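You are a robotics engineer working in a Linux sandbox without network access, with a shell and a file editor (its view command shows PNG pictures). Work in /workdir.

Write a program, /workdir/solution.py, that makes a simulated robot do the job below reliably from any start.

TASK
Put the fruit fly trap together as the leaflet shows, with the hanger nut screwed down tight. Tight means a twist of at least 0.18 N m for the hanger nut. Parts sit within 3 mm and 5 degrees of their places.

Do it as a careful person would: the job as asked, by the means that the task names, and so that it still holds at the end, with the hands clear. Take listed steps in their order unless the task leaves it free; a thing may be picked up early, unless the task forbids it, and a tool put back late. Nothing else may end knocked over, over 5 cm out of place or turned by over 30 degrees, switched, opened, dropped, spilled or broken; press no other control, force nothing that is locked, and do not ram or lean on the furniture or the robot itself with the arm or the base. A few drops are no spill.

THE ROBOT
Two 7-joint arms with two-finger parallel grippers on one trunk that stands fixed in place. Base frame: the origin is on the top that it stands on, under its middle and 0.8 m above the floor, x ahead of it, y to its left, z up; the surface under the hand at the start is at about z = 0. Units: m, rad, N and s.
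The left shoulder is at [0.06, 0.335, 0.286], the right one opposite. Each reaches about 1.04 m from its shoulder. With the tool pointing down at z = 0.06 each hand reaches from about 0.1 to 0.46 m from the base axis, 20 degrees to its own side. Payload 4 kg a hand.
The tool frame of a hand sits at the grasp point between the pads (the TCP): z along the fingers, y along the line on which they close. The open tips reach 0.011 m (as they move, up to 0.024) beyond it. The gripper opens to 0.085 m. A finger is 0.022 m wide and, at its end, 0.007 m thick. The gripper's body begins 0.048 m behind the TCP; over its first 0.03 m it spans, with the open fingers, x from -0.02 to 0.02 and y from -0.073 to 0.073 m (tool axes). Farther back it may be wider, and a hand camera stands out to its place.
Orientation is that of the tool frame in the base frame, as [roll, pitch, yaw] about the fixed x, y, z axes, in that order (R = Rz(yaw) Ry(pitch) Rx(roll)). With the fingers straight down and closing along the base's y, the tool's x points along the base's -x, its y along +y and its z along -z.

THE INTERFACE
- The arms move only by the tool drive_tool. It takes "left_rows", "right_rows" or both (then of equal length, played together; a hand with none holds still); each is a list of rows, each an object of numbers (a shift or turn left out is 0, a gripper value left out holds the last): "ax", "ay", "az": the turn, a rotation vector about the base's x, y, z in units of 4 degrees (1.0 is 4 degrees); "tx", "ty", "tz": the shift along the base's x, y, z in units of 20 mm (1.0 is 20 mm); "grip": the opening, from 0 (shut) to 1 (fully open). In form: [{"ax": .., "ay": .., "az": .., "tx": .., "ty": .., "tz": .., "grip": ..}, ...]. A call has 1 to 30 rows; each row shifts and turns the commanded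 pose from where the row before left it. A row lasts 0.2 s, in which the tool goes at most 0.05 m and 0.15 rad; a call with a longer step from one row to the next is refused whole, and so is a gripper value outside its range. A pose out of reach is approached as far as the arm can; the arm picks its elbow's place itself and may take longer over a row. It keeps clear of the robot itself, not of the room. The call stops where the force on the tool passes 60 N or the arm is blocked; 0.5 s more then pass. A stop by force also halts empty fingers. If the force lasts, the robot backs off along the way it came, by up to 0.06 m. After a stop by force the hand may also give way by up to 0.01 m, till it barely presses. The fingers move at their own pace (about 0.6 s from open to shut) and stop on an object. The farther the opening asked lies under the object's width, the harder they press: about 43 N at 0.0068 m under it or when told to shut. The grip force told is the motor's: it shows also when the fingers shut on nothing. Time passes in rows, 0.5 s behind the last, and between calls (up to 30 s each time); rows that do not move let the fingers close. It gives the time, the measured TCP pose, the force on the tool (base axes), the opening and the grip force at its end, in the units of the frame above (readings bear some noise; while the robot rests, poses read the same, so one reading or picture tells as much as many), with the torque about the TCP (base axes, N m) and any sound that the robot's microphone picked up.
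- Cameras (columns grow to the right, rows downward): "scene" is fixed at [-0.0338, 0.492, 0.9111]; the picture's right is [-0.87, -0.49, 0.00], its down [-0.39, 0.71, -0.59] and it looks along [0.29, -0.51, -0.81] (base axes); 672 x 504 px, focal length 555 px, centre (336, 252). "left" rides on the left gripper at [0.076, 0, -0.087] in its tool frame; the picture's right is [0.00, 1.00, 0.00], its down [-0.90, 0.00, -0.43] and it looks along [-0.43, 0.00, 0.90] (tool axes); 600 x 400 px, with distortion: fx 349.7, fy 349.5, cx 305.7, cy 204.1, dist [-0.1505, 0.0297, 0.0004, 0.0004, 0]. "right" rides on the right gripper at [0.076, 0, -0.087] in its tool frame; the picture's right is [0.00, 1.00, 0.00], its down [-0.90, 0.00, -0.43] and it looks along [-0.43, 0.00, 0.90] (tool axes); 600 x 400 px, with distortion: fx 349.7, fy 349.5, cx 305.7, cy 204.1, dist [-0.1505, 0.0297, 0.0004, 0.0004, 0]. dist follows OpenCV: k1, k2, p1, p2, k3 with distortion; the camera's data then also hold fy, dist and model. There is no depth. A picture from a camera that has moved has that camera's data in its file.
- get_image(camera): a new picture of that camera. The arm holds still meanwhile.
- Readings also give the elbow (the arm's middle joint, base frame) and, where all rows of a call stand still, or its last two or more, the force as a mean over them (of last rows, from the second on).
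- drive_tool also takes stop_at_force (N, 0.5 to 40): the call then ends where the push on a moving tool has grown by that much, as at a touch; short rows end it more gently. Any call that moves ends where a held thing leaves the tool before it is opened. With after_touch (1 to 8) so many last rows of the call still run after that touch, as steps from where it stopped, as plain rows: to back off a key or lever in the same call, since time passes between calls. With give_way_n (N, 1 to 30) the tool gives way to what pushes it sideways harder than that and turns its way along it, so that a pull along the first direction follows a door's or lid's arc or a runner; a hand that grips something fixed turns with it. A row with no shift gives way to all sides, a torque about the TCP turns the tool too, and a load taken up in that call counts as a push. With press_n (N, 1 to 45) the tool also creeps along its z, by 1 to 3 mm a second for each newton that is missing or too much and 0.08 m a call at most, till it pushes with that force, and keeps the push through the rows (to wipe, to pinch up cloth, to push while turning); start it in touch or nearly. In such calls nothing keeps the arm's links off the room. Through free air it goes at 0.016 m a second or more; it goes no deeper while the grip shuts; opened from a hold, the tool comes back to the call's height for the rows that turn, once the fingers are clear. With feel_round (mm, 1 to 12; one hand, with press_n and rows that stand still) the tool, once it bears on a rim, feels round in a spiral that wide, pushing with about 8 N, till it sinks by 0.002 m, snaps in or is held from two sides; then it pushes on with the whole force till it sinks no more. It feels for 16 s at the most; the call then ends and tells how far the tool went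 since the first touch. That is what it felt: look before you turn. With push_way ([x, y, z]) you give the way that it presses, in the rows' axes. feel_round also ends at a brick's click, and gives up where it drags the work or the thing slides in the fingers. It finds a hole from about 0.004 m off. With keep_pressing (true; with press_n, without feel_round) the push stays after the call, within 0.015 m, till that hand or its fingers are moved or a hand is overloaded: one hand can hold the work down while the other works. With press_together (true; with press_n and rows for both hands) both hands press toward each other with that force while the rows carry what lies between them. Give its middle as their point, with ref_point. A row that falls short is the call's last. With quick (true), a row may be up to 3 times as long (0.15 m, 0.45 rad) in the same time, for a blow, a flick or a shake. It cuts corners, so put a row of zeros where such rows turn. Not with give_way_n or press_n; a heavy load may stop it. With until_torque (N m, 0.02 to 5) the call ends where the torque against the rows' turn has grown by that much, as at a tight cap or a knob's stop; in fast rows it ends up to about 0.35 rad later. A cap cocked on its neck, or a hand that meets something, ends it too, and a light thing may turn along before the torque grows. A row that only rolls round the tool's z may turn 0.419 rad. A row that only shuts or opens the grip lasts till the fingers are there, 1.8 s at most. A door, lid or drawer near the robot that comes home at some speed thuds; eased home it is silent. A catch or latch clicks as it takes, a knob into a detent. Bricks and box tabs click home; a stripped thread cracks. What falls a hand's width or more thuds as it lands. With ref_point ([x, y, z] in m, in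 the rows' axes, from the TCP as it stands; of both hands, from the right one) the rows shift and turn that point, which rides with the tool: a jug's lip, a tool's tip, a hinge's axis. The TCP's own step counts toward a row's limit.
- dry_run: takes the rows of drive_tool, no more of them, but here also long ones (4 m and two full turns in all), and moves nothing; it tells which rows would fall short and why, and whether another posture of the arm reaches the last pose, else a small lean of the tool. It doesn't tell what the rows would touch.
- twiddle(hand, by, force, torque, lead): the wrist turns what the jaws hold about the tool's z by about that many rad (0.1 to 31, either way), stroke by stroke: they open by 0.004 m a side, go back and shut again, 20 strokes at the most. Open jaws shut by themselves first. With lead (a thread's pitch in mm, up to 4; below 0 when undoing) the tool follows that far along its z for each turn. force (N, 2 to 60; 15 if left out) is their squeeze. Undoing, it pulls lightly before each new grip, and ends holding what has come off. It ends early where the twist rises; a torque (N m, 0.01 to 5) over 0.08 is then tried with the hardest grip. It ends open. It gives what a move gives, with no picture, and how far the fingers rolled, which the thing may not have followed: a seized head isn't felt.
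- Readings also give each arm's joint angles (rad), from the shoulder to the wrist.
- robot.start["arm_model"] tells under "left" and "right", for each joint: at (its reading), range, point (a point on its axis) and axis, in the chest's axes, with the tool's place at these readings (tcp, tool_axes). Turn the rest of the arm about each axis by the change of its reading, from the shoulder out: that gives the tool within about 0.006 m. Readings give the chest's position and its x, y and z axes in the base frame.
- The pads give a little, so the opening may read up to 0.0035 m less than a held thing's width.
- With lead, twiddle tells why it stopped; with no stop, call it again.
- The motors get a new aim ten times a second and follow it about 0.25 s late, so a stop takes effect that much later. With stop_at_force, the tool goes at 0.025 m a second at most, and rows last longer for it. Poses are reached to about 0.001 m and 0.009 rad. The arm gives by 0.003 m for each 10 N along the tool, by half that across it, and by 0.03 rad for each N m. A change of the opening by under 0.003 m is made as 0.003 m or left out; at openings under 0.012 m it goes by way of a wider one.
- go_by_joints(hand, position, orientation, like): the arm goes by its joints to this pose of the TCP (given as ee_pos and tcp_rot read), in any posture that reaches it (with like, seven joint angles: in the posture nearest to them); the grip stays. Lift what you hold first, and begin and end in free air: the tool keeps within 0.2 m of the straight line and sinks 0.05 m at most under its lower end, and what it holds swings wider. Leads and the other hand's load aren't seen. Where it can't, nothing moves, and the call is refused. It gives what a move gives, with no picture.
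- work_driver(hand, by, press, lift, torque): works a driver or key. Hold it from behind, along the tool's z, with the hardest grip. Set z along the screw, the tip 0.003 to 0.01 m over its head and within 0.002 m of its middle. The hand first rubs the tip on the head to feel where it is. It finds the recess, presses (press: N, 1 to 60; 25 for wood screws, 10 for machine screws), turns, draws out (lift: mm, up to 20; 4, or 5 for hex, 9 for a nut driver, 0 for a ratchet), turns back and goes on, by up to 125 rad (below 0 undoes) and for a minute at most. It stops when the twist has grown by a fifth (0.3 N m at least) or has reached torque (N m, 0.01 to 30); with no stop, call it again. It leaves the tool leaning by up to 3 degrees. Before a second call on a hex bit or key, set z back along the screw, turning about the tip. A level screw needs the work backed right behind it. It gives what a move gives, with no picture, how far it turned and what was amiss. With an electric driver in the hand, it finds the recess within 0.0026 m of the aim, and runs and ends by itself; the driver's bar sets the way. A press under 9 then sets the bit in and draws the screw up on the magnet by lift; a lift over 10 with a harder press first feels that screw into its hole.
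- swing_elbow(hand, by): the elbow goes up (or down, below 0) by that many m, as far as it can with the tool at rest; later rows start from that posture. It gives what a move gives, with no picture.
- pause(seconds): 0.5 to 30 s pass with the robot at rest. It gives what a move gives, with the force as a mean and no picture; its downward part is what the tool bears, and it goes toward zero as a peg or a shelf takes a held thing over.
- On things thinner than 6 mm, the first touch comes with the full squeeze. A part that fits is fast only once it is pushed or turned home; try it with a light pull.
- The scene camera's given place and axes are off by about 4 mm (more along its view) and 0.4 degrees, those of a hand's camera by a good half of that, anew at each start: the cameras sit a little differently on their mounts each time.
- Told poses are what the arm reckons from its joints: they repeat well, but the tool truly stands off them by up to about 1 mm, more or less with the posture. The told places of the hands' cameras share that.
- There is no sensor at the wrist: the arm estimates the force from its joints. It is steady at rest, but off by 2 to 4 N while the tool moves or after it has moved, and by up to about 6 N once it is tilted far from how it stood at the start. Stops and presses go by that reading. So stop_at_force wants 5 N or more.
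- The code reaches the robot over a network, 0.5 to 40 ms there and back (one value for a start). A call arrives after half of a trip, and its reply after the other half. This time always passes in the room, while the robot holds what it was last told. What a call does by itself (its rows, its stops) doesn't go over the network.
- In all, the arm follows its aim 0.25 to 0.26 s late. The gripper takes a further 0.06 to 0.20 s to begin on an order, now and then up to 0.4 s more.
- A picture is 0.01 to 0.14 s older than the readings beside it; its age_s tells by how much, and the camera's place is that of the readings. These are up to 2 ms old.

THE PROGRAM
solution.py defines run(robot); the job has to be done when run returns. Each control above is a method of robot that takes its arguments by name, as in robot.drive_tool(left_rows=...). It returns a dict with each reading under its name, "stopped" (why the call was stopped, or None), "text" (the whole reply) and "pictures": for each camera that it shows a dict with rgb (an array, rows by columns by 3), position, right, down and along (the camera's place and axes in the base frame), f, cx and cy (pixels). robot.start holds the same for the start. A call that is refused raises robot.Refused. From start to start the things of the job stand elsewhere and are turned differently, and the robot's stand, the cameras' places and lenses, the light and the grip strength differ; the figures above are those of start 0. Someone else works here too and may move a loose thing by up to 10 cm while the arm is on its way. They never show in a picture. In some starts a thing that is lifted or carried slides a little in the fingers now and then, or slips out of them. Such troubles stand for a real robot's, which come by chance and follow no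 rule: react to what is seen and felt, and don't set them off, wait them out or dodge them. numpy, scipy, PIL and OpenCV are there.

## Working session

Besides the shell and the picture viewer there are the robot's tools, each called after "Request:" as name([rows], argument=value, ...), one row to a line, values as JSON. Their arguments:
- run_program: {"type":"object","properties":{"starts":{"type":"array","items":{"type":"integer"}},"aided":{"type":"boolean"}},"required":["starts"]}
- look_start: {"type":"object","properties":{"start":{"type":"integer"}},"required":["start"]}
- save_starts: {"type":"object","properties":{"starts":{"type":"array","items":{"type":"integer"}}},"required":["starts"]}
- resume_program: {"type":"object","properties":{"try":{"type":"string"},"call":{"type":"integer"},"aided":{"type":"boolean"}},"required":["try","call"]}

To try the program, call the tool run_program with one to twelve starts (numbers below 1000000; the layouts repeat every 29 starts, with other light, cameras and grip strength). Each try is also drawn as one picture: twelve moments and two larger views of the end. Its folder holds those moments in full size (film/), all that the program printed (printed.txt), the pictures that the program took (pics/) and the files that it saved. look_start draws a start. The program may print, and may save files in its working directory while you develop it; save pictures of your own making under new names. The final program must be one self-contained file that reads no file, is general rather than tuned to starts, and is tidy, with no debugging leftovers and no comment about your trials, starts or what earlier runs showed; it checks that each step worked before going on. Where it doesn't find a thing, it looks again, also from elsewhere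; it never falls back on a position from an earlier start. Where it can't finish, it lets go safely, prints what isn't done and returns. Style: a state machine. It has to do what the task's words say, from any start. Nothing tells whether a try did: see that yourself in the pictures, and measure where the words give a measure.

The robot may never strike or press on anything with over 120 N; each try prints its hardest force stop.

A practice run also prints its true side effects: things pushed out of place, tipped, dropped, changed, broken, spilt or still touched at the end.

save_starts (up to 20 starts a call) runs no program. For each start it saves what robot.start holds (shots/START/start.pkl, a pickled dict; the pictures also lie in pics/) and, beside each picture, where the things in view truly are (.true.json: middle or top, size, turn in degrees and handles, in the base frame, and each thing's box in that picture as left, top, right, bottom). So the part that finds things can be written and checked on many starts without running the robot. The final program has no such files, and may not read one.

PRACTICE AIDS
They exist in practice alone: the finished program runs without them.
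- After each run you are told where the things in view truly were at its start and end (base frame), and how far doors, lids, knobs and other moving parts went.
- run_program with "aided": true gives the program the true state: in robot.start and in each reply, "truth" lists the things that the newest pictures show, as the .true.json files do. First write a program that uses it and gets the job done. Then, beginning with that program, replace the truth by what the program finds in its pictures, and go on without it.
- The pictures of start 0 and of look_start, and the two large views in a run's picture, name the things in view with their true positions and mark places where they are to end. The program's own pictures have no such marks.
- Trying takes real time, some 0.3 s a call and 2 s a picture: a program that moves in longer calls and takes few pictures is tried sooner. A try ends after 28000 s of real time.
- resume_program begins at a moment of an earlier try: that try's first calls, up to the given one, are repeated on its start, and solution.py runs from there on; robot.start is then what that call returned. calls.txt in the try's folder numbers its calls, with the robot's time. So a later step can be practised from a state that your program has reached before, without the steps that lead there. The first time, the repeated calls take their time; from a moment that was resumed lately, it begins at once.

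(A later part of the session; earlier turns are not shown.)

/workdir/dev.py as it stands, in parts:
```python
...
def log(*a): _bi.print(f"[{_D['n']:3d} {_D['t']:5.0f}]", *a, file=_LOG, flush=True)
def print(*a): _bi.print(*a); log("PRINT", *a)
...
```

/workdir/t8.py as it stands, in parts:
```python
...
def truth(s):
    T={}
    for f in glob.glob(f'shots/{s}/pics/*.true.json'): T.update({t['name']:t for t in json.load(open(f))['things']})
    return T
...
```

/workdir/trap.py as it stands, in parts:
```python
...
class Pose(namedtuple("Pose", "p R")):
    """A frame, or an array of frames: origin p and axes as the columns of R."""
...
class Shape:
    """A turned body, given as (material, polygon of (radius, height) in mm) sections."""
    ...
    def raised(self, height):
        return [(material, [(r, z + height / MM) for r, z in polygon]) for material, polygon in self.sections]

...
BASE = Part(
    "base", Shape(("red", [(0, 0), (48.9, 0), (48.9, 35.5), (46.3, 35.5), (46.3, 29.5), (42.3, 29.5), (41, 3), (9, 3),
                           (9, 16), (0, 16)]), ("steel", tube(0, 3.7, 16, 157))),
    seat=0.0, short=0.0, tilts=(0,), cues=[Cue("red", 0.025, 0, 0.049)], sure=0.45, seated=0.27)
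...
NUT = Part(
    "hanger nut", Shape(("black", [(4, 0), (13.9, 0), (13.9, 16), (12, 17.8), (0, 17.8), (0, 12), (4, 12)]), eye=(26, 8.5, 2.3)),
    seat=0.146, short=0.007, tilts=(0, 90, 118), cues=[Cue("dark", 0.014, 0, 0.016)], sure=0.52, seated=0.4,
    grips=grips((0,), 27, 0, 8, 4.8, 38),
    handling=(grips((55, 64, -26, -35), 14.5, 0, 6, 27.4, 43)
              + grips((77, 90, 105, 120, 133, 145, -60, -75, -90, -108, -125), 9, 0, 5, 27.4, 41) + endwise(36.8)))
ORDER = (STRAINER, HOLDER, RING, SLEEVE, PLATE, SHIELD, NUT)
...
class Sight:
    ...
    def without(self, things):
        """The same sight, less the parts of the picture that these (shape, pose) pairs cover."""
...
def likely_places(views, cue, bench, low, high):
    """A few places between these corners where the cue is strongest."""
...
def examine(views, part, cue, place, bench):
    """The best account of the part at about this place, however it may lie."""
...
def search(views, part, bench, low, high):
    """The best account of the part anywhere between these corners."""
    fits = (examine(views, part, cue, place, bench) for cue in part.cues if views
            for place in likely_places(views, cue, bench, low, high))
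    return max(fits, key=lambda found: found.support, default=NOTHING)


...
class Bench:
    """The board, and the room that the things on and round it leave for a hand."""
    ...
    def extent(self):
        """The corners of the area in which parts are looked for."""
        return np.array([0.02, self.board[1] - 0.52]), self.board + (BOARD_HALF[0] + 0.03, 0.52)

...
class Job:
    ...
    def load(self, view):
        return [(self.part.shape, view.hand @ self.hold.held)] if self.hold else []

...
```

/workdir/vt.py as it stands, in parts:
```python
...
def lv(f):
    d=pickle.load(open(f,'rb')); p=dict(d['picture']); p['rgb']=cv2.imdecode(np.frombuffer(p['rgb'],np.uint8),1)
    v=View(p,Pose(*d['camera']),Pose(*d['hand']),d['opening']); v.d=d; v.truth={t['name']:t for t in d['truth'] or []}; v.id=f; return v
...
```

View /workdir/v/a.png

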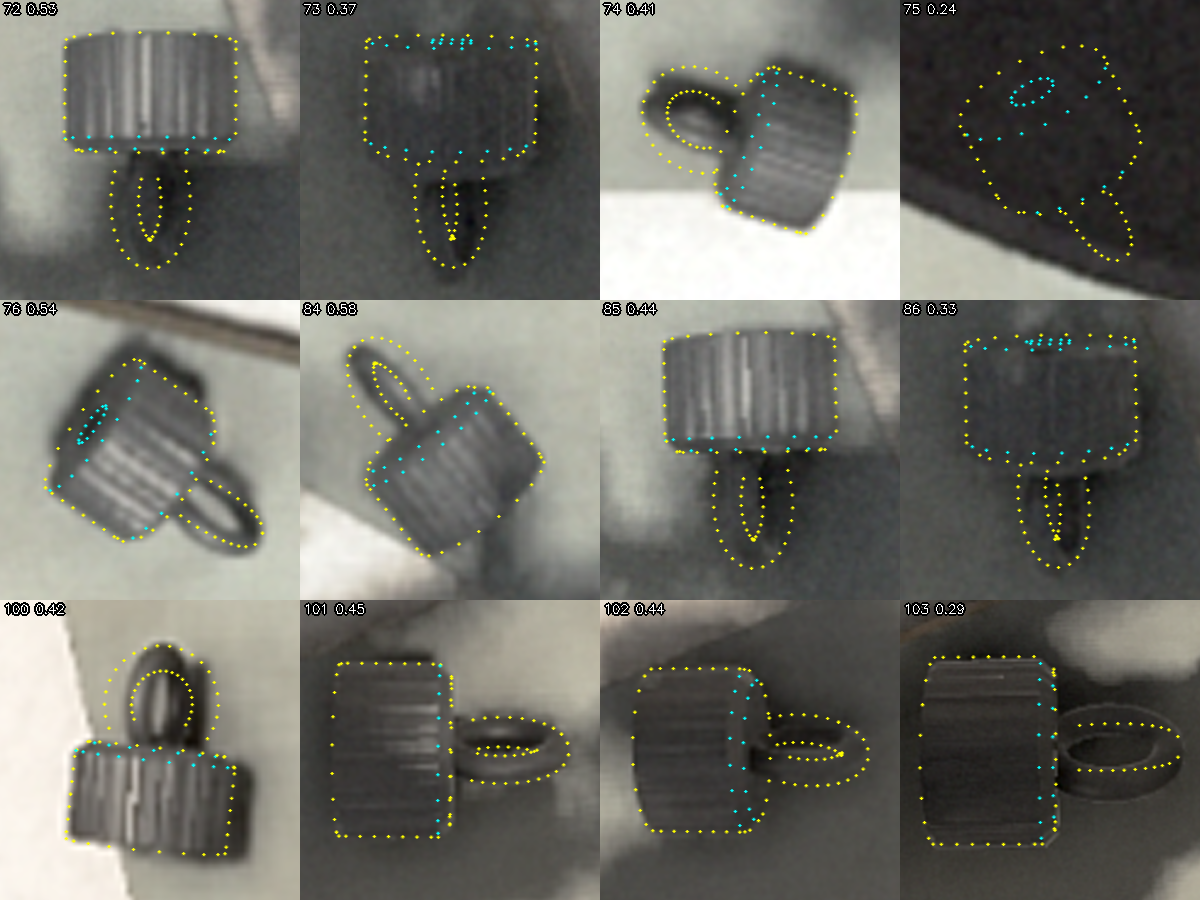

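```bash
cd /workdir && export OMP_NUM_THREADS=1 && cp -r src src_032 && cat > t54.py <<'E'
"""collect nut candidates: usage k n"""
from vt import *
import sys,re,time
BY={p.name:p for p in (BASE,)+ORDER}; b=Bench(); out=[]
runs=sorted(glob.glob('runs/02[7]_*')+glob.glob('runs/03[0-2]_*'))
for r in runs[int(sys.argv[1])::int(sys.argv[2])]:
    seen=set()
    for l in open(r+'/log.txt'):
        m=re.search(r'search \[([\d, ]+)\] hanger nut sup ([\d.]+)',l)
        if not m: continue
        ids=tuple(map(int,m.group(1).split(',')))
        if ids in seen: continue
        seen.add(ids)
        V=[lv(f'{r}/v{i:03d}.pkl') for i in ids]; d=V[-1].d; b.board=d['board']
        if d['held'] or np.allclose(b.board,[.26,.08]): continue
        t=[v.truth['hanger nut'] for v in V if 'hanger nut' in v.truth]
        if d['part']!=NUT.name and d['state']!='survey' and len(seen)%3: continue
        if d['state']=='survey':
            nxt=[pickle.load(open(f,'rb')) for f in sorted(glob.glob(r+'/v0[12]*.pkl'))]; nxt=[x for x in nxt if x['state']!='survey']
            if not nxt: continue
            d=dict(d,things=nxt[0]['things']); b.board=nxt[0]['board']
        known=Shape(*BASE.shape.sections,*[x for n in d['done'] for x in BY[n].shape.raised(BY[n].seat)])
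        W=[v.without([(known if k=='base' else BY[k].shape,Pose(*q)) for k,q in d['things'].items() if k!=NUT.name]) for v in V]
        low,high=b.extent(); C=[]
        for pl in likely_places(W,NUT.cues[0],b,low,high):
            f=examine(W,NUT,NUT.cues[0],pl,b)
            if f.pose: C.append((tuple(f.pose),f.support))
        out.append(dict(run=r,ids=ids,board=b.board,things=d['things'],done=d['done'],truth=t[-1] if t else None,C=C,state=d['state']))
    print(r,len(out),flush=True)
    pickle.dump(out,open(f'nutset{sys.argv[1]}.pkl','wb'))
E
(python t54.py 0 2 > o1.txt 2>&1 &) ; python t54.py 1 2 > o2.txt 2>&1; tail -n2 o1.txt o2.txt
```

```text
Still running in the background as job /tmp/bash_jobs.1000/da0845390f04 (pid 10851).
```

```bash
cd /workdir && grep -v in_the_hand runs/032_start35/log.txt | awk '/STATE align sleeve/{f=1} f' | cut -c1-230 | grep -v "go_by.* $" | grep -v "find_trap" | head -120
```

```text
[273   608] STATE align sleeve right 22 cost 0.2 cpu 89 real 904 board 
[278   613] STATE thread sleeve right 22 cost 0.2 cpu 91 real 914 board 
[283   623]    drive r {'stop_at_force': 6}  [218.0, -34.9, 225.8] h150 F [-1.0, 0.0, 0.1] Tz 0.12 op 0.0052 
[285   629]    drive r {'stop_at_force': 6}  [217.5, -34.4, 125.5] h150 F [-2.1, -0.7, 1.2] Tz -0.03 op 0.0048 
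[286   630]    drive r {'stop_at_force': 6}  [218.2, -34.3, 123.2] h150 F [-2.2, -0.7, 3.0] Tz 0.18 op 0.0048 stopped in row 4 (right hand): the force on the tool changed by as much as was asked; the commanded pose now l
[287   632]    drive r {'stop_at_force': 6}  [218.6, -34.6, 123.0] h150 F [-1.4, -0.3, 2.2] Tz 0.01 op 0.0048 stopped in row 3 (right hand): the force on the tool changed by as much as was asked; the commanded pose now l
[290   634]    drive r {'stop_at_force': 6}  [219.9, -35.1, 127.1] h150 F [-0.5, 0.2, 0.7] Tz 0.22 op 0.0048 
[291   636]    drive r {'stop_at_force': 6}  [219.7, -35.5, 121.6] h150 F [-1.0, -0.3, 1.9] Tz -0.08 op 0.0048 stopped in row 5 (right hand): the force on the tool changed by as much as was asked; the commanded pose now l
[292   637]    drive r {'stop_at_force': 6}  [219.9, -35.6, 121.4] h150 F [-1.6, -1.1, 0.5] Tz 0.07 op 0.0048 stopped in row 3 (right hand): the force on the tool changed by as much as was asked; the commanded pose now l
[293   638]    drive r  grip [219.2, -34.6, 121.5] h150 F [-1.5, -0.8, -0.3] Tz -0.01 op 0.022 
[293   638] STATE inspect sleeve right 22 cost 0.2 cpu 91 real 959 board 
[298   644]   fit on_the_rod [58, 59] sleeve sup 0.47 [234.7, 5.1, 48.1] d [0.8, 0.0, -2.9] t1.3 ERR [0.1, -0.6, 0.0] tilt 1/4 
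[298   644]   fit on_the_rod [58, 59] sleeve sup 0.56 [231.8, 6.7, 48.1] d [2.7, 1.6, 0.1] t4.8 ERR [-1.0, -0.0, 0.0] tilt 5/4 
[298   644]   fit on_the_rod [58, 59] sleeve sup 0.41 [232.2, 2.2, 48.4] d [-0.6, 0.5, 0.4] t7.6 ERR [1.2, -0.7, 0.1] tilt 8/4 
[298   644]   fit on_the_rod [58, 59] sleeve sup 0.40 [236.9, -0.8, 46.9] d [0.9, 1.1, -1.1] t5.6 ERR [1.5, -2.5, -1.2] tilt 6/4 
[298   644]   fit on_the_rod [58, 59] sleeve sup 0.42 [239.5, 8.1, 49.4] d [-2.1, -0.3, 1.4] t5.6 ERR [2.4, 0.5, 1.2] tilt 6/4 
[298   644]   fit on_the_rod [58, 59] sleeve sup 0.48 [233.6, 8.8, 48.5] d [-0.2, -1.0, 0.6] t6.1 ERR [-0.5, 0.3, 0.4] tilt 6/4 
[298   644]   fit on_the_rod [58, 59] sleeve sup 0.57 [231.9, 6.8, 48.0] d [1.4, -1.6, 0.0] t4.7 ERR [-1.0, 0.0, -0.1] tilt 5/4 
[298   644]   fit on_the_rod [58, 59] sleeve sup 0.43 [227.6, 5.1, 48.8] d [2.6, 0.1, -1.7] t10.9 ERR [-0.9, -0.1, 0.2] tilt 11/4 
[298   644]   fit on_the_rod [58, 59] sleeve sup 0.42 [234.5, 14.1, 50.9] d [0.7, 0.2, 0.4] t13.6 ERR [-0.9, 1.1, 1.9] tilt 14/4 
[298   644]   fit on_the_rod [58, 59] sleeve sup 0.42 [227.8, 12.1, 49.3] d [2.4, -1.4, -1.2] t12.9 ERR [-2.2, 1.3, 0.5] tilt 13/4 
[298   644] PRINT sleeve, inspect: it sits 4.0 mm and 5 degrees off its seat
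[298   644] STATE recover sleeve right 22 cost 0.2 cpu 95 real 971 board 
[300   648]    drive r  grip [328.1, 108.1, 264.5] h150 F [-0.8, 0.7, 0.0] Tz 0.1 op 0.022 
[300   648] STATE approach sleeve right 22 cost 0.2 cpu 95 real 974 board [234.1, 8.0]
[303   654]    drive r {'stop_at_force': 12}  [287.5, 16.7, 219.8] h140 F [-1.2, 0.9, 1.0] Tz 0.11 op 0.022 
[304   656]    drive r  grip [287.6, 16.7, 219.9] h140 F [-1.1, 0.8, 1.0] Tz 0.12 op 0.0852 
[308   658]   search [60, 61] rain shield sup 0.68 [243.8, 268.3, 32.5] t0 ERR [-1.2, 0.3, -0.5] tilt 0/0
[308   658] STATE grasp sleeve right 22 cost 0.2 cpu 96 real 986 board 
[309   660]    drive r  grip [238.1, 16.3, 239.7] h140 F [-0.8, 0.4, -1.3] Tz 0.11 op 0.0216 
[311   664]    drive r {'stop_at_force': 6}  [287.4, 16.3, 169.4] h140 F [-2.0, -0.6, 2.1] Tz 0.06 op 0.0216 
[312   667]    drive r {'stop_at_force': 6}  [268.8, 33.4, 119.8] h140 F [2.3, 1.0, 0.3] Tz 0.37 op 0.0216 
[313   667]   fit grasp [62] sleeve sup 0.57 [232.1, 6.9, 48.1] d [0.3, 0.1, 0.1] t4.6 ERR [-0.9, 0.0, -0.0] tilt 5/4 
[314   668]    drive r  grip [268.8, 33.3, 119.7] h140 F [2.5, 1.1, 0.4] Tz 0.4 op 0.0048 
[314   668] STATE align sleeve right 22 cost 0.2 cpu 96 real 996 board 
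[319   674] STATE thread sleeve right 22 cost 0.1 cpu 98 real 1011 board 
[322   680]    drive r {'stop_at_force': 12}  [266.5, 33.6, 261.3] h140 F [-0.1, -1.0, 0.8] Tz -0.03 op 0.0048 
[325   686]    drive r {'stop_at_force': 6}  [266.2, 34.1, 223.8] h140 F [-1.6, -0.9, -0.1] Tz 0.09 op 0.0048 
[327   691]    drive r {'stop_at_force': 6}  [265.4, 33.7, 123.9] h140 F [-1.1, -1.6, -1.2] Tz -0.01 op 0.0048 
[328   693]    drive r {'stop_at_force': 6}  [266.6, 33.5, 116.9] h140 F [-1.6, -0.5, -0.7] Tz 0.16 op 0.0048 stopped in row 7 (right hand): the force on the tool changed by as much as was asked; the commanded pose now l
[329   695]    drive r {'stop_at_force': 6}  [266.7, 33.3, 116.9] h140 F [-2.0, -0.9, -0.2] Tz -0.02 op 0.0048 stopped in row 3 (right hand): the force on the tool changed by as much as was asked; the commanded pose now l
[330   696]    drive r  grip [266.0, 33.2, 117.1] h140 F [-1.0, -0.3, -0.5] Tz 0.22 op 0.0216 
[330   696] STATE inspect sleeve right 22 cost 0.1 cpu 99 real 1050 board 
[335   701]   fit on_the_rod [66, 67] sleeve sup 0.52 [233.9, 5.4, 45.4] d [-0.1, 0.3, 0.4] t0.4 ERR [-1.3, 0.3, 0.4] tilt 0/0 
[335   701]   fit on_the_rod [66, 67] sleeve sup 0.52 [234.0, 5.3, 45.6] d [-0.0, 0.2, -5.4] t0.4 ERR [-1.3, 0.3, 0.6] tilt 0/0 
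[335   701]   fit on_the_rod [66, 67] sleeve sup 0.44 [230.2, 4.8, 45.8] d [1.0, -0.3, -2.2] t5.3 ERR [-1.6, -0.1, 0.6] tilt 5/0 
[335   701]   fit on_the_rod [66, 67] sleeve sup 0.41 [231.9, 3.2, 48.3] d [1.3, 1.5, 0.3] t6.0 ERR [-0.7, 0.8, 3.1] tilt 6/0 
[335   701]   fit on_the_rod [66, 67] sleeve sup 0.43 [234.6, 0.3, 48.4] d [0.7, 2.1, 0.4] t4.6 ERR [-0.9, -2.0, 3.3] tilt 5/0 
[335   701]   fit on_the_rod [66, 67] sleeve sup 0.41 [238.2, -0.1, 48.9] d [-1.3, 0.3, 0.9] t6.6 ERR [1.0, -1.9, 3.7] tilt 7/0 
[335   701]   fit on_the_rod [66, 67] sleeve sup 0.41 [240.4, 4.8, 48.7] d [-0.4, -0.4, 0.7] t6.3 ERR [1.7, -0.1, 3.5] tilt 6/0 
[335   701]   fit on_the_rod [66, 67] sleeve sup 0.43 [237.6, 8.4, 46.6] d [0.3, -0.1, -1.3] t7.3 ERR [-0.7, 0.6, 1.4] tilt 7/0 
[335   701]   fit on_the_rod [66, 67] sleeve sup 0.43 [232.8, 9.8, 45.9] d [-1.2, -2.2, -2.0] t6.3 ERR [-1.6, 1.1, 0.7] tilt 6/0 
[335   701]   fit on_the_rod [66, 67] sleeve sup 0.44 [231.4, 9.2, 46.9] d [0.8, -1.4, -1.1] t6.7 ERR [-1.2, 1.1, 1.7] tilt 7/0 
[335   701] PRINT sleeve, inspect: it is not on the trap
[335   701] STATE recover sleeve right 22 cost 0.1 cpu 102 real 1063 board 
[337   706]    drive r  grip [169.0, -117.7, 265.1] h140 F [1.1, 1.7, 1.7] Tz 0.21 op 0.022 
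[337   706] STATE approach sleeve right 22 cost 0.1 cpu 102 real 1066 board [234.1, 8.0]
[337   706] STATE locate sleeve right 22 cost 0.1 cpu 102 real 1066 board 
[340   710]   search [68] sleeve sup 0.20 [228.6, 26.7, 59.4] t5 ERR [-6.4, 21.7, -19.6] tilt 5/0
[343   715]   search [68, 69] sleeve sup 0.25 [230.8, 17.5, 68.5] t2 ERR [-4.2, 12.5, -10.5] tilt 2/0
[354   762]   search [71, 72] sleeve sup 0.25 [137.5, 376.8, 34.0] t0 ERR [-97.5, 371.8, -45.0] tilt 0/0
[359   775]   search [73] sleeve sup 0.39 [110.0, 250.4, 44.4] t100 ERR [-125.0, 245.4, -34.6] tilt 100/0
[359   775] STATE approach sleeve left  cost 2.4 cpu 121 real 1147 board [234.1, 8.0]
[359   775] TIGHT route left room -56 [203.9, 312.9, 265.0] [[26.5, 206.8, 265.0]]
[362   796]    drive l {'stop_at_force': 12}  [26.6, 207.0, 157.5] h-180 F [2.9, -3.9, -1.7] Tz 0.68 op 0.0848 
[363   797]    drive l  grip [26.6, 207.0, 157.6] h-180 F [2.8, -4.1, -1.6] Tz 0.7 op 0.0848 
[367   800]   search [74, 75] entry plate sup 0.63 [234.3, -127.1, 30.8] t0 ERR [-0.7, -2.1, -0.2] tilt 0/0
[367   800]   search [74, 75] rain shield sup 0.58 [245.2, 267.4, 32.5] t0 ERR [0.2, -0.6, -0.5] tilt 0/0
[367   800]   search [74, 75] hanger nut sup 0.37 [239.9, 455.4, 11.3] t91 ERR [-45.1, 75.4, -17.7] tilt 91/90
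[367   800]   search [74, 75] sleeve sup 0.34 [162.4, 243.5, 41.8] t9 ERR [-72.6, 238.5, -37.2] tilt 9/0
[376   821]   search [76, 77] sleeve sup 0.23 [175.8, 326.6, 53.6] t11 ERR [-59.2, 321.6, -25.4] tilt 11/0
[376   821] PRINT sleeve, approach: it is not where it was seen
[376   821] STATE recover sleeve left  cost 0.3 cpu 137 real 1208 board 
[377   827] STATE locate sleeve left  cost 0.3 cpu 137 real 1213 board 
[377   827] TIGHT route left room -12 [157.1, 169.2, 264.9] [[111.8, 185.1, 364.9], [65.1, 201.5, 365.0], [19.7, 217.4, 265.0]]
[382   839]   search [78] sleeve sup 0.23 [86.0, -44.2, 44.4] t90 ERR [-149.0, -49.2, -34.6] tilt 90/0
[385   846]   search [78, 79] sleeve sup 0.25 [229.8, 52.9, 56.5] t9 ERR [-5.2, 47.9, -22.5] tilt 9/0
[388   854]   search [79, 80] sleeve sup 0.22 [228.1, 43.7, 53.0] t10 ERR [-6.9, 38.7, -26.0] tilt 10/0
[391   874]   search [80, 81] sleeve sup 0.36 [282.4, 544.7, 44.4] t90 ERR [47.4, 539.7, -34.6] tilt 90/0
[391   874] STATE approach sleeve left  cost 3.1 cpu 151 real 1267 board [234.1, 8.0]
[394   884] TIGHT route left room 3 [282.1, 450.8, 265.0] [[235.5, 259.0, 265.0], [191.7, 569.2, 265.0]]
[398   896]   search [82, 83] sleeve sup 0.23 [252.5, 433.0, 44.4] t90 ERR [17.5, 428.0, -34.6] tilt 90/0
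[398   896] PRINT sleeve, approach: it is not where it was seen
[398   896] STATE recover sleeve left  cost 1.6 cpu 155 real 1291 board 
[399   900] STATE locate sleeve left  cost 1.6 cpu 155 real 1295 board 
[399   900] TIGHT route left room 2 [191.6, 569.3, 264.6] [[219.9, 590.0, 265.0]]
[402   902]   search [84] sleeve sup 0.20 [289.8, 367.3, 56.7] t10 ERR [54.8, 362.3, -22.3] tilt 10/0
[406   916]   search [84, 85] sleeve sup 0.22 [229.4, 413.6, 64.2] t96 ERR [-5.6, 408.6, -14.8] tilt 96/0
[412   933]   search [86, 87] sleeve sup 0.21 [139.2, 374.3, 49.0] t0 ERR [-95.8, 369.3, -30.0] tilt 0/0
[415   944]   search [87, 88] sleeve sup 0.39 [1.1, -251.9, 44.4] t90 ERR [-233.9, -256.9, -34.6] tilt 90/0
[415   944] STATE approach sleeve left  cost 0.2 cpu 175 real 1358 board [234.1, 8.0]
[415   944] TIGHT route left room -56 [137.2, 69.3, 265.0] [[-92.4, -238.7, 265.0]]
[416   944] REFUSED go_by_joints it found no way there; nothing moved
[419   957] PRINT sleeve, approach: the left arm fell short of its goal
[419   957] STATE recover sleeve left 22 cost 3.0 cpu 176 real 1371 board 
[420   958] STATE locate sleeve left 22 cost 3.0 cpu 176 real 1372 board 
[420   958] TIGHT route left room -14 [4.0, -108.1, 264.8] [[51.5, -122.0, 264.9], [100.4, -136.4, 264.9], [147.9, -150.4, 265.0]]
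[421   958] REFUSED go_by_joints it found no way there; nothing moved
[426   970]   search [89] sleeve sup 0.26 [106.2, -56.9, 41.9] t88 ERR [-128.8, -61.9, -37.1] tilt 88/0
[430   980]   search [89, 90] sleeve sup 0.32 [106.4, -55.2, 49.2] t88 ERR [-128.6, -60.2, -29.8] tilt 88/0
[430   980] TIGHT route left room -19 [203.9, 312.9, 265.0] [[219.1, 137.4, 265.0], [219.1, 113.6, 265.0], [204.3, 173.1, 265.0]]
[435  1002]   search [90, 91] sleeve sup 0.28 [99.5, -52.2, 44.4] t90 ERR [-135.5, -57.2, -34.6] tilt 90/0
[435  1002] TIGHT route left room -25 [204.3, 173.1, 265.0] [[69.5, 246.8, 315.0], [-65.3, 320.5, 265.0]]
[436  1002] REFUSED go_by_joints it found no way there; nothing moved
[438  1014]    go_by l   [134.3, 209.5, 296.9] h-171 F [-0.8, 2.2, 1.8] Tz 0.04 op 0.0848 stopped (left hand): the arm was blocked (arm near the robot's body); the commanded pose is now the measured o
[438  1014] PRINT sleeve, locate: the left arm was stopped: stopped (left hand): the arm was blocked (arm near the robot's body); the commanded pose is now the measured one
[438  1014] STATE recover sleeve left  cost 1.0 cpu 187 real 1434 board 
[439  1015] STATE inspect sleeve left  cost 1.0 cpu 187 real 1434 board 
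[439  1015] TIGHT route left room 0 [134.4, 209.5, 297.0] [[243.4, 143.8, 265.0]]
[440  1016]    go_by l   [137.4, 209.9, 293.7] h-175 F [1.0, 1.5, 0.8] Tz -0.15 op 0.0848 stopped (left hand): the arm was blocked (arm near the robot's body); the commanded pose is now the measured o
[440  1016] PRINT sleeve, inspect: the left arm was stopped: stopped (left hand): the arm was blocked (arm near the robot's body); the commanded pose is now the measured one
[440  1016] STATE recover sleeve left  cost 1.0 cpu 187 real 1436 board 
[441  1017] STATE approach sleeve left  cost 1.0 cpu 187 real 1436 board [234.1, 8.0]
[441  1017] STATE locate sleeve left  cost 1.0 cpu 187 real 1436 board 
[441  1017] TIGHT route left room 1 [137.3, 209.9, 293.7] [[164.7, 114.3, 261.6], [114.8, 171.4, 265.0]]
[442  1018]    go_by l   [137.3, 209.9, 293.7] h-175 F [0.5, 1.3, 0.8] Tz -0.07 op 0.0848 stopped (left hand): the arm was blocked (arm near the robot's body); the commanded pose is now the measured o
[442  1018] PRINT sleeve, locate: the left arm was stopped: stopped (left hand): the arm was blocked (arm near the robot's body); the commanded pose is now the measured one
[442  1018] STATE recover sleeve left  cost 0.4 cpu 187 real 1437 board 
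[443  1019] STATE inspect sleeve left  cost 0.4 cpu 187 real 1438 board 
[443  1019] TIGHT route left room 1 [137.3, 209.9, 293.7] [[251.8, 143.0, 265.0]]
```

```bash
cd /workdir && grep -E "DROP|STATE topple|TIGHT|BUG|REFUSED|blocked" runs/032_*/log.txt | grep -v start35 | cut -c6-190; cat t52.py; tail -n1 o1.txt o2.txt
```

```text
032_start13/log.txt:[351   720] REFUSED go_by_joints it found no way there; nothing moved
032_start17/log.txt:[ 43    99] REFUSED go_by_joints it found no way there; nothing moved
032_start17/log.txt:[375   804] REFUSED go_by_joints it found no way there; nothing moved
032_start18/log.txt:[488  1068] REFUSED go_by_joints it found no way there; nothing moved
032_start18/log.txt:[490  1071] REFUSED go_by_joints it found no way there; nothing moved
032_start18/log.txt:[495  1076] REFUSED go_by_joints it found no way there; nothing moved
032_start22/log.txt:[153   333] REFUSED go_by_joints it found no way there; nothing moved
032_start22/log.txt:[391   883] TIGHT route left room -1 [266.8, 279.3, 265.0] [[253.6, 373.0, 265.0], [240.3, 466.7, 265.0]]
032_start22/log.txt:[396   894] TIGHT route left room 2 [240.6, 466.3, 264.9] [[257.2, 410.0, 265.0]]
032_start22/log.txt:[487  1133] TIGHT route left room -25 [204.4, 174.1, 265.0] [[71.1, 247.4, 315.0], [-62.2, 320.7, 265.0]]
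032_start22/log.txt:[488  1133] REFUSED go_by_joints it found no way there; nothing moved
032_start22/log.txt:[492  1154] TIGHT route left room -7 [-62.2, 320.7, 265.0] [[161.5, 118.5, 365.0], [237.3, 138.3, 265.0]]
032_start22/log.txt:[582  1437] TIGHT route left room -18 [206.3, 310.8, 265.0] [[220.5, 136.6, 265.0], [220.2, 113.3, 265.0], [204.4, 174.1, 265.0]]
032_start30/log.txt:[ 43    92] REFUSED go_by_joints it found no way there; nothing moved
032_start30/log.txt:[106   241] DROP strainer disc flip [333.5, -264.8, 193.1]
032_start30/log.txt:[116   255] STATE topple strainer disc right  cost 0.3 cpu 60 real 432 board 
032_start30/log.txt:[267   576] DROP lure ring flip [324.9, 159.5, 240.6]
032_start30/log.txt:[405   843] DROP entry plate flip [276.0, -179.3, 181.2]
032_start30/log.txt:[416   862] STATE topple entry plate right  cost 0.3 cpu 139 real 1226 board 
032_start30/log.txt:[454   967] REFUSED go_by_joints it found no way there; nothing moved
032_start30/log.txt:[531  1128] DROP rain shield flip [249.8, -126.9, 187.5]
032_start33/log.txt:[ 43    93] REFUSED go_by_joints it found no way there; nothing moved
032_start33/log.txt:[ 76   187] REFUSED go_by_joints it found no way there; nothing moved
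032_start33/log.txt:[ 84   206] DROP strainer disc flip [237.0, -192.3, 173.4]
032_start33/log.txt:[ 95   232] STATE topple strainer disc left  cost 0.3 cpu 43 real 377 board 
032_start33/log.txt:[113   284] STATE topple strainer disc left  cost 0.5 cpu 53 real 442 board 
032_start33/log.txt:[144   357] REFUSED go_by_joints it found no way there; nothing moved
032_start33/log.txt:[324   711] REFUSED go_by_joints it found no way there; nothing moved
032_start33/log.txt:[333   734] DROP entry plate flip [299.9, -210.4, 180.8]
032_start33/log.txt:[344   754] STATE topple entry plate right  cost 0.3 cpu 120 real 1069 board 
032_start33/log.txt:[391   879] REFUSED go_by_joints it found no way there; nothing moved
032_start33/log.txt:[462  1026] REFUSED go_by_joints it found no way there; nothing moved
032_start33/log.txt:[574  1291] REFUSED go_by_joints it found no way there; nothing moved
032_start38/log.txt:[ 43    96] REFUSED go_by_joints it found no way there; nothing moved
032_start38/log.txt:[ 80   193] DROP strainer disc flip [328.0, -266.1, 193.7]
032_start38/log.txt:[311   652] REFUSED go_by_joints it found no way there; nothing moved
032_start38/log.txt:[357   733] REFUSED go_by_joints it found no way there; nothing moved
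032_start38/log.txt:[404   822] REFUSED go_by_joints it found no way there; nothing moved
032_start39/log.txt:[ 47   105] TIGHT route right room 2 [163.8, -17.1, 265.0] [[272.3, -96.0, 265.0]]
032_start39/log.txt:[ 71   181] REFUSED go_by_joints it found no way there; nothing moved
032_start39/log.txt:[ 80   205] DROP strainer disc flip [305.2, -217.4, 193.5]
032_start39/log.txt:[ 91   225] STATE topple strainer disc right  cost 0.3 cpu 48 real 359 board 
032_start39/log.txt:[354   760] REFUSED go_by_joints it found no way there; nothing moved
032_start39/log.txt:[397   830] TIGHT route right room 0 [316.2, 331.1, 265.0] [[288.9, 150.3, 265.0], [276.9, 80.8, 265.0], [245.5, -77.6, 265.0]]
032_start39/log.txt:[407   851] DROP rain shield flip [244.9, -78.0, 207.3]
032_start39/log.txt:[433   900] REFUSED go_by_joints it found no way there; nothing moved
032_start39/log.txt:[435   904] REFUSED go_by_joints it found no way there; nothing moved
032_start39/log.txt:[439   906] TIGHT route left room 3 [212.6, -137.4, 294.1] [[184.2, -129.9, 265.0]]
032_start39/log.txt:[440   906] REFUSED go_by_joints it found no way there; nothing moved
032_start39/log.txt:[445   912] REFUSED go_by_joints it found no way there; nothing moved
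032_start39/log.txt:[449   917] TIGHT route left room 2 [212.6, -137.4, 294.1] [[184.0, -130.0, 265.0]]
032_start39/log.txt:[450   917] REFUSED go_by_joints it found no way there; nothing moved
032_start39/log.txt:[455   923] REFUSED go_by_joints it found no way there; nothing moved
032_start39/log.txt:[459   928] TIGHT route left room 2 [212.6, -137.4, 294.1] [[184.0, -130.0, 265.0]]
032_start39/log.txt:[460   928] REFUSED go_by_joints it found no way there; nothing moved
032_start39/log.txt:[465   934] REFUSED go_by_joints it found no way there; nothing moved
032_start39/log.txt:[467   938] REFUSED go_by_joints it found no way there; nothing moved
032_start39/log.txt:[469   938] REFUSED go_by_joints it found no way there; nothing moved
032_start39/log.txt:[474   941] REFUSED go_by_joints it found no way there; nothing moved
032_start39/log.txt:[550  1096] TIGHT route left room 3 [267.3, 405.6, 265.0] [[267.9, 569.8, 265.0]]
032_start39/log.txt:[554  1105] TIGHT route left room 3 [268.0, 570.1, 265.1] [[277.2, 431.9, 341.5], [310.9, 339.8, 265.0]]
032_start39/log.txt:[643  1334] TIGHT route right room -18 [80.2, -166.4, 265.0] [[177.8, -1.3, 265.0]]
032_start41/log.txt:[ 43    94] REFUSED go_by_joints it found no way there; nothing moved
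032_start41/log.txt:[ 72   165] REFUSED go_by_joints it found no way there; nothing moved
032_start41/log.txt:[ 81   188] DROP strainer disc flip [242.0, -146.7, 193.6]
032_start41/log.txt:[311   664] REFUSED go_by_joints it found no way there; nothing moved
032_start41/log.txt:[320   688] DROP entry plate flip [188.0, -136.7, 163.8]
032_start41/log.txt:[416   877] REFUSED go_by_joints it found no way there; nothing moved
032_start41/log.txt:[418   881] REFUSED go_by_joints it found no way there; nothing moved
032_start41/log.txt:[491  1024] REFUSED go_by_joints it found no way there; nothing moved
032_start5/log.txt:[ 97   238] REFUSED go_by_joints it found no way there; nothing moved
032_start5/log.txt:[330   697] TIGHT route left room 2 [298.0, 540.6, 265.0] [[310.6, -95.1, 265.0]]
032_start52/log.txt:[ 43    96] REFUSED go_by_joints it found no way there; nothing moved
032_start52/log.txt:[106   236] DROP strainer disc flip [327.8, -264.6, 193.5]
032_start52/log.txt:[116   250] STATE topple strainer disc right  cost 0.3 cpu 52 real 426 board 
032_start52/log.txt:[387   798] REFUSED go_by_joints it found no way there; nothing moved
032_start52/log.txt:[433   871] REFUSED go_by_joints it found no way there; nothing moved
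032_start52/log.txt:[506  1025] TIGHT route left room -9 [339.8, 277.2, 265.0] [[304.9, 192.8, 265.0], [297.7, 220.0, 265.0], [297.3, 437.4, 265.0]]
032_start52/log.txt:[544  1111] REFUSED go_by_joints it found no way there; nothing moved
"""room on routes from/to parking"""
from t8 import *
def room(arm,b,st):
    balls=hand_balls(.085); J=np.array([arm.joints]+[p for _,p in st]); c=arm.chain.forward(np.linspace(J[:-1],J[1:],12).reshape(-1,7))[0].place(balls[:,:3]); return b.room(c,balls[:,3]).min()
def put(arm,pose): arm.pose=arm.aim=pose; arm.joints=arm.chain.solve(stacked([pose]))[0][0]
for s in (22,3,6,11,1):
    arms,b,P=world(s,np.random.default_rng(0)); R=[]
    for arm in arms:
        for p in ORDER:
            if p.name not in b.things: continue
            c=cheapest(P.grasp(arm,p,b.things[p.name][1],g) for g in p.grips[:1]+p.handling[:2])
            if c.cost>4: continue
            over=arm.high(hovering(c.hand)); put(arm,arm.parking); st=P.route(arm,c.hand,over,np.empty((0,3))); r1=room(arm,b,st)
            arm.pose=arm.aim=over; arm.joints=st[-1][1]; r2=room(arm,b,P.route(arm,arm.parking,arm.parking,np.empty((0,3))))
            R.append('%s%s %.0f/%.0f(%d)'%(arm.name[0],p.name.split()[-1][:3],r1*1e3,r2*1e3,len(st)))
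    print(s,*R,flush=True)
==> o1.txt <==
runs/031_start25 137

==> o2.txt <==
runs/031_start16 132
```

```bash
cd /workdir && for r in runs/032_*; do echo "== $r $(tail -n1 $r/log.txt | cut -c1-12)"; grep PRINT $r/log.txt | grep -v "in place" | cut -c1-110 | head -14; done | grep -v "^\[.*The trap is together" | head -120
```

```text
== runs/032_start13 [472  1014] 
[142   344] PRINT lure ring, grasp: it is not between the fingers
== runs/032_start17 [498  1112] 
[112   267] PRINT lure holder, align: the left arm was stopped: stopped in row 7 (left hand): the held thing l
== runs/032_start18 [725  1545] 
[261   546] PRINT sleeve, thread: it meets no seat
[408   855] PRINT hanger nut, approach: it is not where it was seen
[426   905] PRINT hanger nut, approach: it is not where it was seen
[492  1075] PRINT hanger nut, set_down: the right arm fell short of its goal
[591  1233] PRINT hanger nut, thread: its hole does not find the rod
== runs/032_start22 [597  1492] 
[ 67   167] PRINT strainer disc, grasp: it is not between the fingers
[347   740] PRINT hanger nut, approach: it is not where it was seen
[358   768] PRINT hanger nut, approach: it is not where it was seen
[374   824] PRINT hanger nut, approach: it is not where it was seen
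[395   890] PRINT hanger nut, approach: it is not where it was seen
[427   986] PRINT hanger nut, locate: the hanger nut is not to be seen
[434   996] PRINT hanger nut, inspect: it is not on the trap
[452  1036] PRINT hanger nut, grasp: it is not between the fingers
[476  1103] PRINT hanger nut, approach: it is not where it was seen
[502  1192] PRINT hanger nut, approach: it is not where it was seen
[512  1222] PRINT hanger nut, approach: it is not where it was seen
[559  1358] PRINT hanger nut, approach: it is not where it was seen
[593  1480] PRINT hanger nut, approach: it is not where it was seen
[597  1492] PRINT Not done: hanger nut.
== runs/032_start30 [731  1569] 
[ 67   162] PRINT strainer disc, grasp: it is not between the fingers
== runs/032_start33 [704  1598] 
[464  1028] PRINT rain shield, align: the right arm fell short of its goal
[494  1074] PRINT hanger nut, approach: it is not where it was seen
== runs/032_start35 [452  1028] 
[298   644] PRINT sleeve, inspect: it sits 4.0 mm and 5 degrees off its seat
[335   701] PRINT sleeve, inspect: it is not on the trap
[376   821] PRINT sleeve, approach: it is not where it was seen
[398   896] PRINT sleeve, approach: it is not where it was seen
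[419   957] PRINT sleeve, approach: the left arm fell short of its goal
[438  1014] PRINT sleeve, locate: the left arm was stopped: stopped (left hand): the arm was blocked (arm near
[440  1016] PRINT sleeve, inspect: the left arm was stopped: stopped (left hand): the arm was blocked (arm nea
[442  1018] PRINT sleeve, locate: the left arm was stopped: stopped (left hand): the arm was blocked (arm near
[444  1021] PRINT sleeve, inspect: the left arm was stopped: stopped (left hand): the arm was blocked (arm nea
[446  1023] PRINT sleeve, locate: the left arm was stopped: stopped (left hand): the arm was blocked (arm near
[449  1025] PRINT sleeve, inspect: the left arm was stopped: stopped in row 1 (left hand): the arm was blocked
[451  1027] PRINT sleeve, locate: the left arm was stopped: stopped (left hand): the arm was blocked (arm near
[452  1028] PRINT The hand stays where it is: the left arm was stopped: stopped (left hand): the arm was block
[452  1028] PRINT Not done: sleeve, entry plate, rain shield, hanger nut.
== runs/032_start38 [694  1346] 
[128   298] PRINT strainer disc, grasp: it is not between the fingers
[313   655] PRINT entry plate, align: the right arm fell short of its goal
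[359   734] PRINT rain shield, align: the right arm fell short of its goal
[496   960] PRINT hanger nut, thread: its hole does not find the rod
[563  1042] PRINT hanger nut, thread: its hole does not find the rod
== runs/032_start39 [844  1829] 
[230   542] PRINT lure ring, grasp: it is not between the fingers
[356   762] PRINT entry plate, align: the right arm fell short of its goal
[437   905] PRINT rain shield, set_down: the left arm fell short of its goal
[442   911] PRINT rain shield, set_down: the left arm fell short of its goal
[447   916] PRINT rain shield, set_down: the left arm fell short of its goal
[452   922] PRINT rain shield, set_down: the left arm fell short of its goal
[457   927] PRINT rain shield, set_down: the left arm fell short of its goal
[462   933] PRINT rain shield, set_down: the left arm fell short of its goal
[471   940] PRINT rain shield, set_down: the left arm fell short of its goal
[542  1071] PRINT hanger nut, approach: it is not where it was seen
[553  1101] PRINT hanger nut, approach: neither hand has room to take it
[586  1192] PRINT hanger nut, locate: the hanger nut is not to be seen
[593  1203] PRINT hanger nut, inspect: it is not on the trap
[603  1228] PRINT hanger nut, approach: neither hand has room to take it
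== runs/032_start41 [616  1332] 
[277   604] PRINT entry plate, grasp: it is not between the fingers
[420   883] PRINT rain shield, align: the right arm fell short of its goal
== runs/032_start5 [489  1078] 
[ 66   172] PRINT strainer disc, grasp: it is not between the fingers
[396   843] PRINT hanger nut, thread: the rod's tip is not under it
== runs/032_start52 [747  1516] 
[ 67   160] PRINT strainer disc, grasp: the fingers met something on the way down
[344   726] PRINT sleeve, thread: it meets no seat
[389   801] PRINT entry plate, align: the right arm fell short of its goal
[435   872] PRINT rain shield, align: the right arm fell short of its goal
[465   925] PRINT hanger nut, approach: it is not where it was seen
[503  1022] PRINT hanger nut, set_down: the left arm was stopped: stopped (left hand): the held thing left the
[644  1267] PRINT hanger nut, thread: its hole does not find the rod
```

```bash
cd /workdir && for s in 13 22 30 38 39 41 5 52; do echo "== $s"; grep -v in_the_hand runs/032_start$s/log.txt | grep -B7 -A9 -E "not between the fingers|met something on the way" | grep -E "search|fit grasp|PRINT|stopped" | cut -c1-170 | head -7; done
```

```text
== 13
[137   334]   search [30, 31] entry plate sup 0.86 [285.5, -125.4, 31.2] t0 ERR [0.5, -0.4, 0.2] tilt 0/0
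[137   334]   search [30, 31] lure ring sup 0.64 [203.2, -307.4, 30.9] t0 ERR [0.2, -0.4, -0.1] tilt 0/0
[142   344]   fit grasp [32] lure ring sup 0.02 [203.5, -306.9, 14.9] d [0.3, 0.5, -0.0] t0.0 ERR [-75.5, 1.1, -0.1] tilt 0/0 
[142   344] PRINT lure ring, grasp: it is not between the fingers
[154   361]   search [33, 34] lure ring sup 0.70 [279.2, -309.0, 30.7] t0 ERR [0.2, -1.0, -0.3] tilt 0/0
== 22
[ 62   155]   search [14, 15] strainer disc sup 0.63 [235.1, -244.5, 27.2] t0 ERR [0.1, 0.5, 0.2] tilt 0/0
[ 67   167]   fit grasp [16] strainer disc sup 0.09 [234.4, -244.9, 15.2] d [-0.6, -0.4, 0.0] t0.0 ERR [-46.6, 21.1, 0.2] tilt 0/0 
[ 67   167] PRINT strainer disc, grasp: it is not between the fingers
[ 79   183]   search [17, 18] lure ring sup 0.74 [150.3, -201.3, 30.7] t0 ERR [-0.7, 0.7, -0.3] tilt 0/0
[ 79   183]   search [17, 18] strainer disc sup 0.63 [280.9, -265.8, 27.2] t0 ERR [-0.1, 0.2, 0.2] tilt 0/0
[447  1021]   search [101, 102] hanger nut sup 0.44 [257.4, 363.3, 28.8] t90 ERR [-1.6, 0.3, -0.2] tilt 90/90
[452  1036]   fit grasp [103] hanger nut sup 0.19 [240.1, 370.6, 28.8] d [-0.3, 0.3, 0.0] t90.0 ERR [-1.9, 0.6, -0.2] tilt 90/90 
== 30
[ 62   146]   search [14, 15] lure ring sup 0.63 [206.9, -290.1, 30.7] t0 ERR [0.9, -0.1, -0.3] tilt 0/0
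[ 62   146]   search [14, 15] strainer disc sup 0.37 [233.9, -203.6, 27.0] t0 ERR [2.9, -0.6, -0.0] tilt 0/0
[ 67   162]   fit grasp [16] strainer disc sup 0.06 [233.6, -203.6, 15.0] d [-0.3, -0.0, -0.0] t0.0 ERR [-74.4, -12.6, -0.0] tilt 0/0 
[ 67   162] PRINT strainer disc, grasp: it is not between the fingers
[ 79   179]   search [17, 18] lure holder sup 0.75 [330.7, -288.8, 25.0] t0 ERR [0.7, -0.8, 0.0] tilt 0/0
[ 79   179]   search [17, 18] lure ring sup 0.62 [206.6, -290.2, 30.8] t0 ERR [0.6, -0.2, -0.2] tilt 0/0
[ 79   179]   search [17, 18] strainer disc sup 0.41 [308.8, -191.5, 26.9] t0 ERR [0.8, -0.5, -0.1] tilt 0/0
== 38
[123   285]   search [24, 25] lure ring sup 0.73 [186.8, -247.6, 25.9] t0 ERR [-4.2, -2.6, -5.1] tilt 0/0
[123   285]   search [24, 25] strainer disc sup 0.62 [312.3, -209.5, 27.2] t0 ERR [-1.7, -1.5, 0.2] tilt 0/0
[128   298]   fit grasp [26] strainer disc sup 0.06 [312.3, -209.3, 15.2] d [0.1, 0.1, -0.0] t0.0 ERR [60.3, -32.3, 0.2] tilt 0/0 
[128   298] PRINT strainer disc, grasp: it is not between the fingers
[140   315]   search [27, 28] lure holder sup 0.73 [265.2, -284.1, 25.2] t0 ERR [-1.8, -1.1, 0.2] tilt 0/0
[140   315]   search [27, 28] lure ring sup 0.70 [187.4, -246.2, 27.7] t2 ERR [-3.6, -1.2, -3.3] tilt 2/0
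[140   315]   search [27, 28] strainer disc sup 0.53 [250.9, -177.9, 27.1] t0 ERR [-1.1, -0.9, 0.1] tilt 0/0
== 39
[225   533]   search [43, 44] entry plate sup 0.78 [266.0, -22.7, 31.8] t0 ERR [0.0, -0.7, 0.8] tilt 0/0
[225   533]   search [43, 44] lure ring sup 0.67 [198.9, -172.9, 30.9] t0 ERR [-0.1, -0.9, -0.1] tilt 0/0
[230   542]   fit grasp [45] lure ring sup 0.05 [199.7, -173.2, 15.0] d [0.8, -0.4, 0.1] t0.0 ERR [-54.3, -63.2, -0.0] tilt 0/0 
[230   542] PRINT lure ring, grasp: it is not between the fingers
[242   559]   search [46, 47] lure ring sup 0.63 [254.2, -110.5, 31.1] t0 ERR [0.2, -0.5, 0.1] tilt 0/0
== 41
[272   595]   search [57, 58] entry plate sup 0.80 [286.2, -75.6, 32.1] t0 ERR [1.2, -0.6, 1.1] tilt 0/0
[277   604]   fit grasp [59] entry plate sup 0.02 [286.3, -75.0, 16.1] d [0.1, 0.6, -0.0] t0.0 ERR [16.3, 60.0, 1.1] tilt 0/0 
[277   604] PRINT entry plate, grasp: it is not between the fingers
[292   634]   search [60, 61] entry plate sup 0.68 [272.7, -135.5, 31.4] t0 ERR [2.7, -0.5, 0.4] tilt 0/0
== 5
[ 61   160]   search [14, 15] lure ring sup 0.54 [154.4, -192.6, 14.7] t90 ERR [0.4, 1.4, -0.3] tilt 90/90
[ 61   160]   search [14, 15] strainer disc sup 0.44 [278.0, -131.1, 27.0] t0 ERR [-0.0, 0.9, -0.0] tilt 0/0
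[ 66   172]   fit grasp [16] strainer disc sup 0.05 [278.1, -130.8, 14.9] d [0.1, 0.3, -0.0] t0.0 ERR [33.1, 90.2, -0.1] tilt 0/0 
[ 66   172] PRINT strainer disc, grasp: it is not between the fingers
[ 79   202]   search [17, 18] lure holder sup 0.70 [330.2, -237.4, 25.1] t0 ERR [0.2, 0.6, 0.1] tilt 0/0
[ 79   202]   search [17, 18] lure ring sup 0.54 [154.2, -192.5, 14.9] t90 ERR [0.2, 1.5, -0.1] tilt 90/90
== 52
[ 62   146]   search [14, 15] lure ring sup 0.76 [271.2, -271.2, 30.6] t0 ERR [-1.8, -0.2, -0.4] tilt 0/0
[ 62   146]   search [14, 15] strainer disc sup 0.60 [283.7, -195.0, 27.2] t0 ERR [-1.3, -0.0, 0.2] tilt 0/0
[ 66   159]    drive r {'stop_at_force': 6}  [280.6, -181.7, 53.1] h-75 F [-0.1, 0.0, 1.0] Tz 0.27 op 0.04 stopped in row 11 (right hand): the force on the tool changed b
[ 67   160]    drive r {'stop_at_force': 6}  [280.8, -181.8, 53.1] h-75 F [0.8, -0.7, 0.0] Tz 0.23 op 0.04 stopped in row 2 (right hand): the force on the tool changed by
[ 67   160] PRINT strainer disc, grasp: the fingers met something on the way down
[ 79   176]   search [16, 17] lure holder sup 0.73 [328.3, -288.8, 25.2] t0 ERR [-1.7, -0.8, 0.2] tilt 0/0
[ 79   176]   search [16, 17] lure ring sup 0.75 [271.1, -271.3, 30.7] t0 ERR [-1.9, -0.3, -0.3] tilt 0/0
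```

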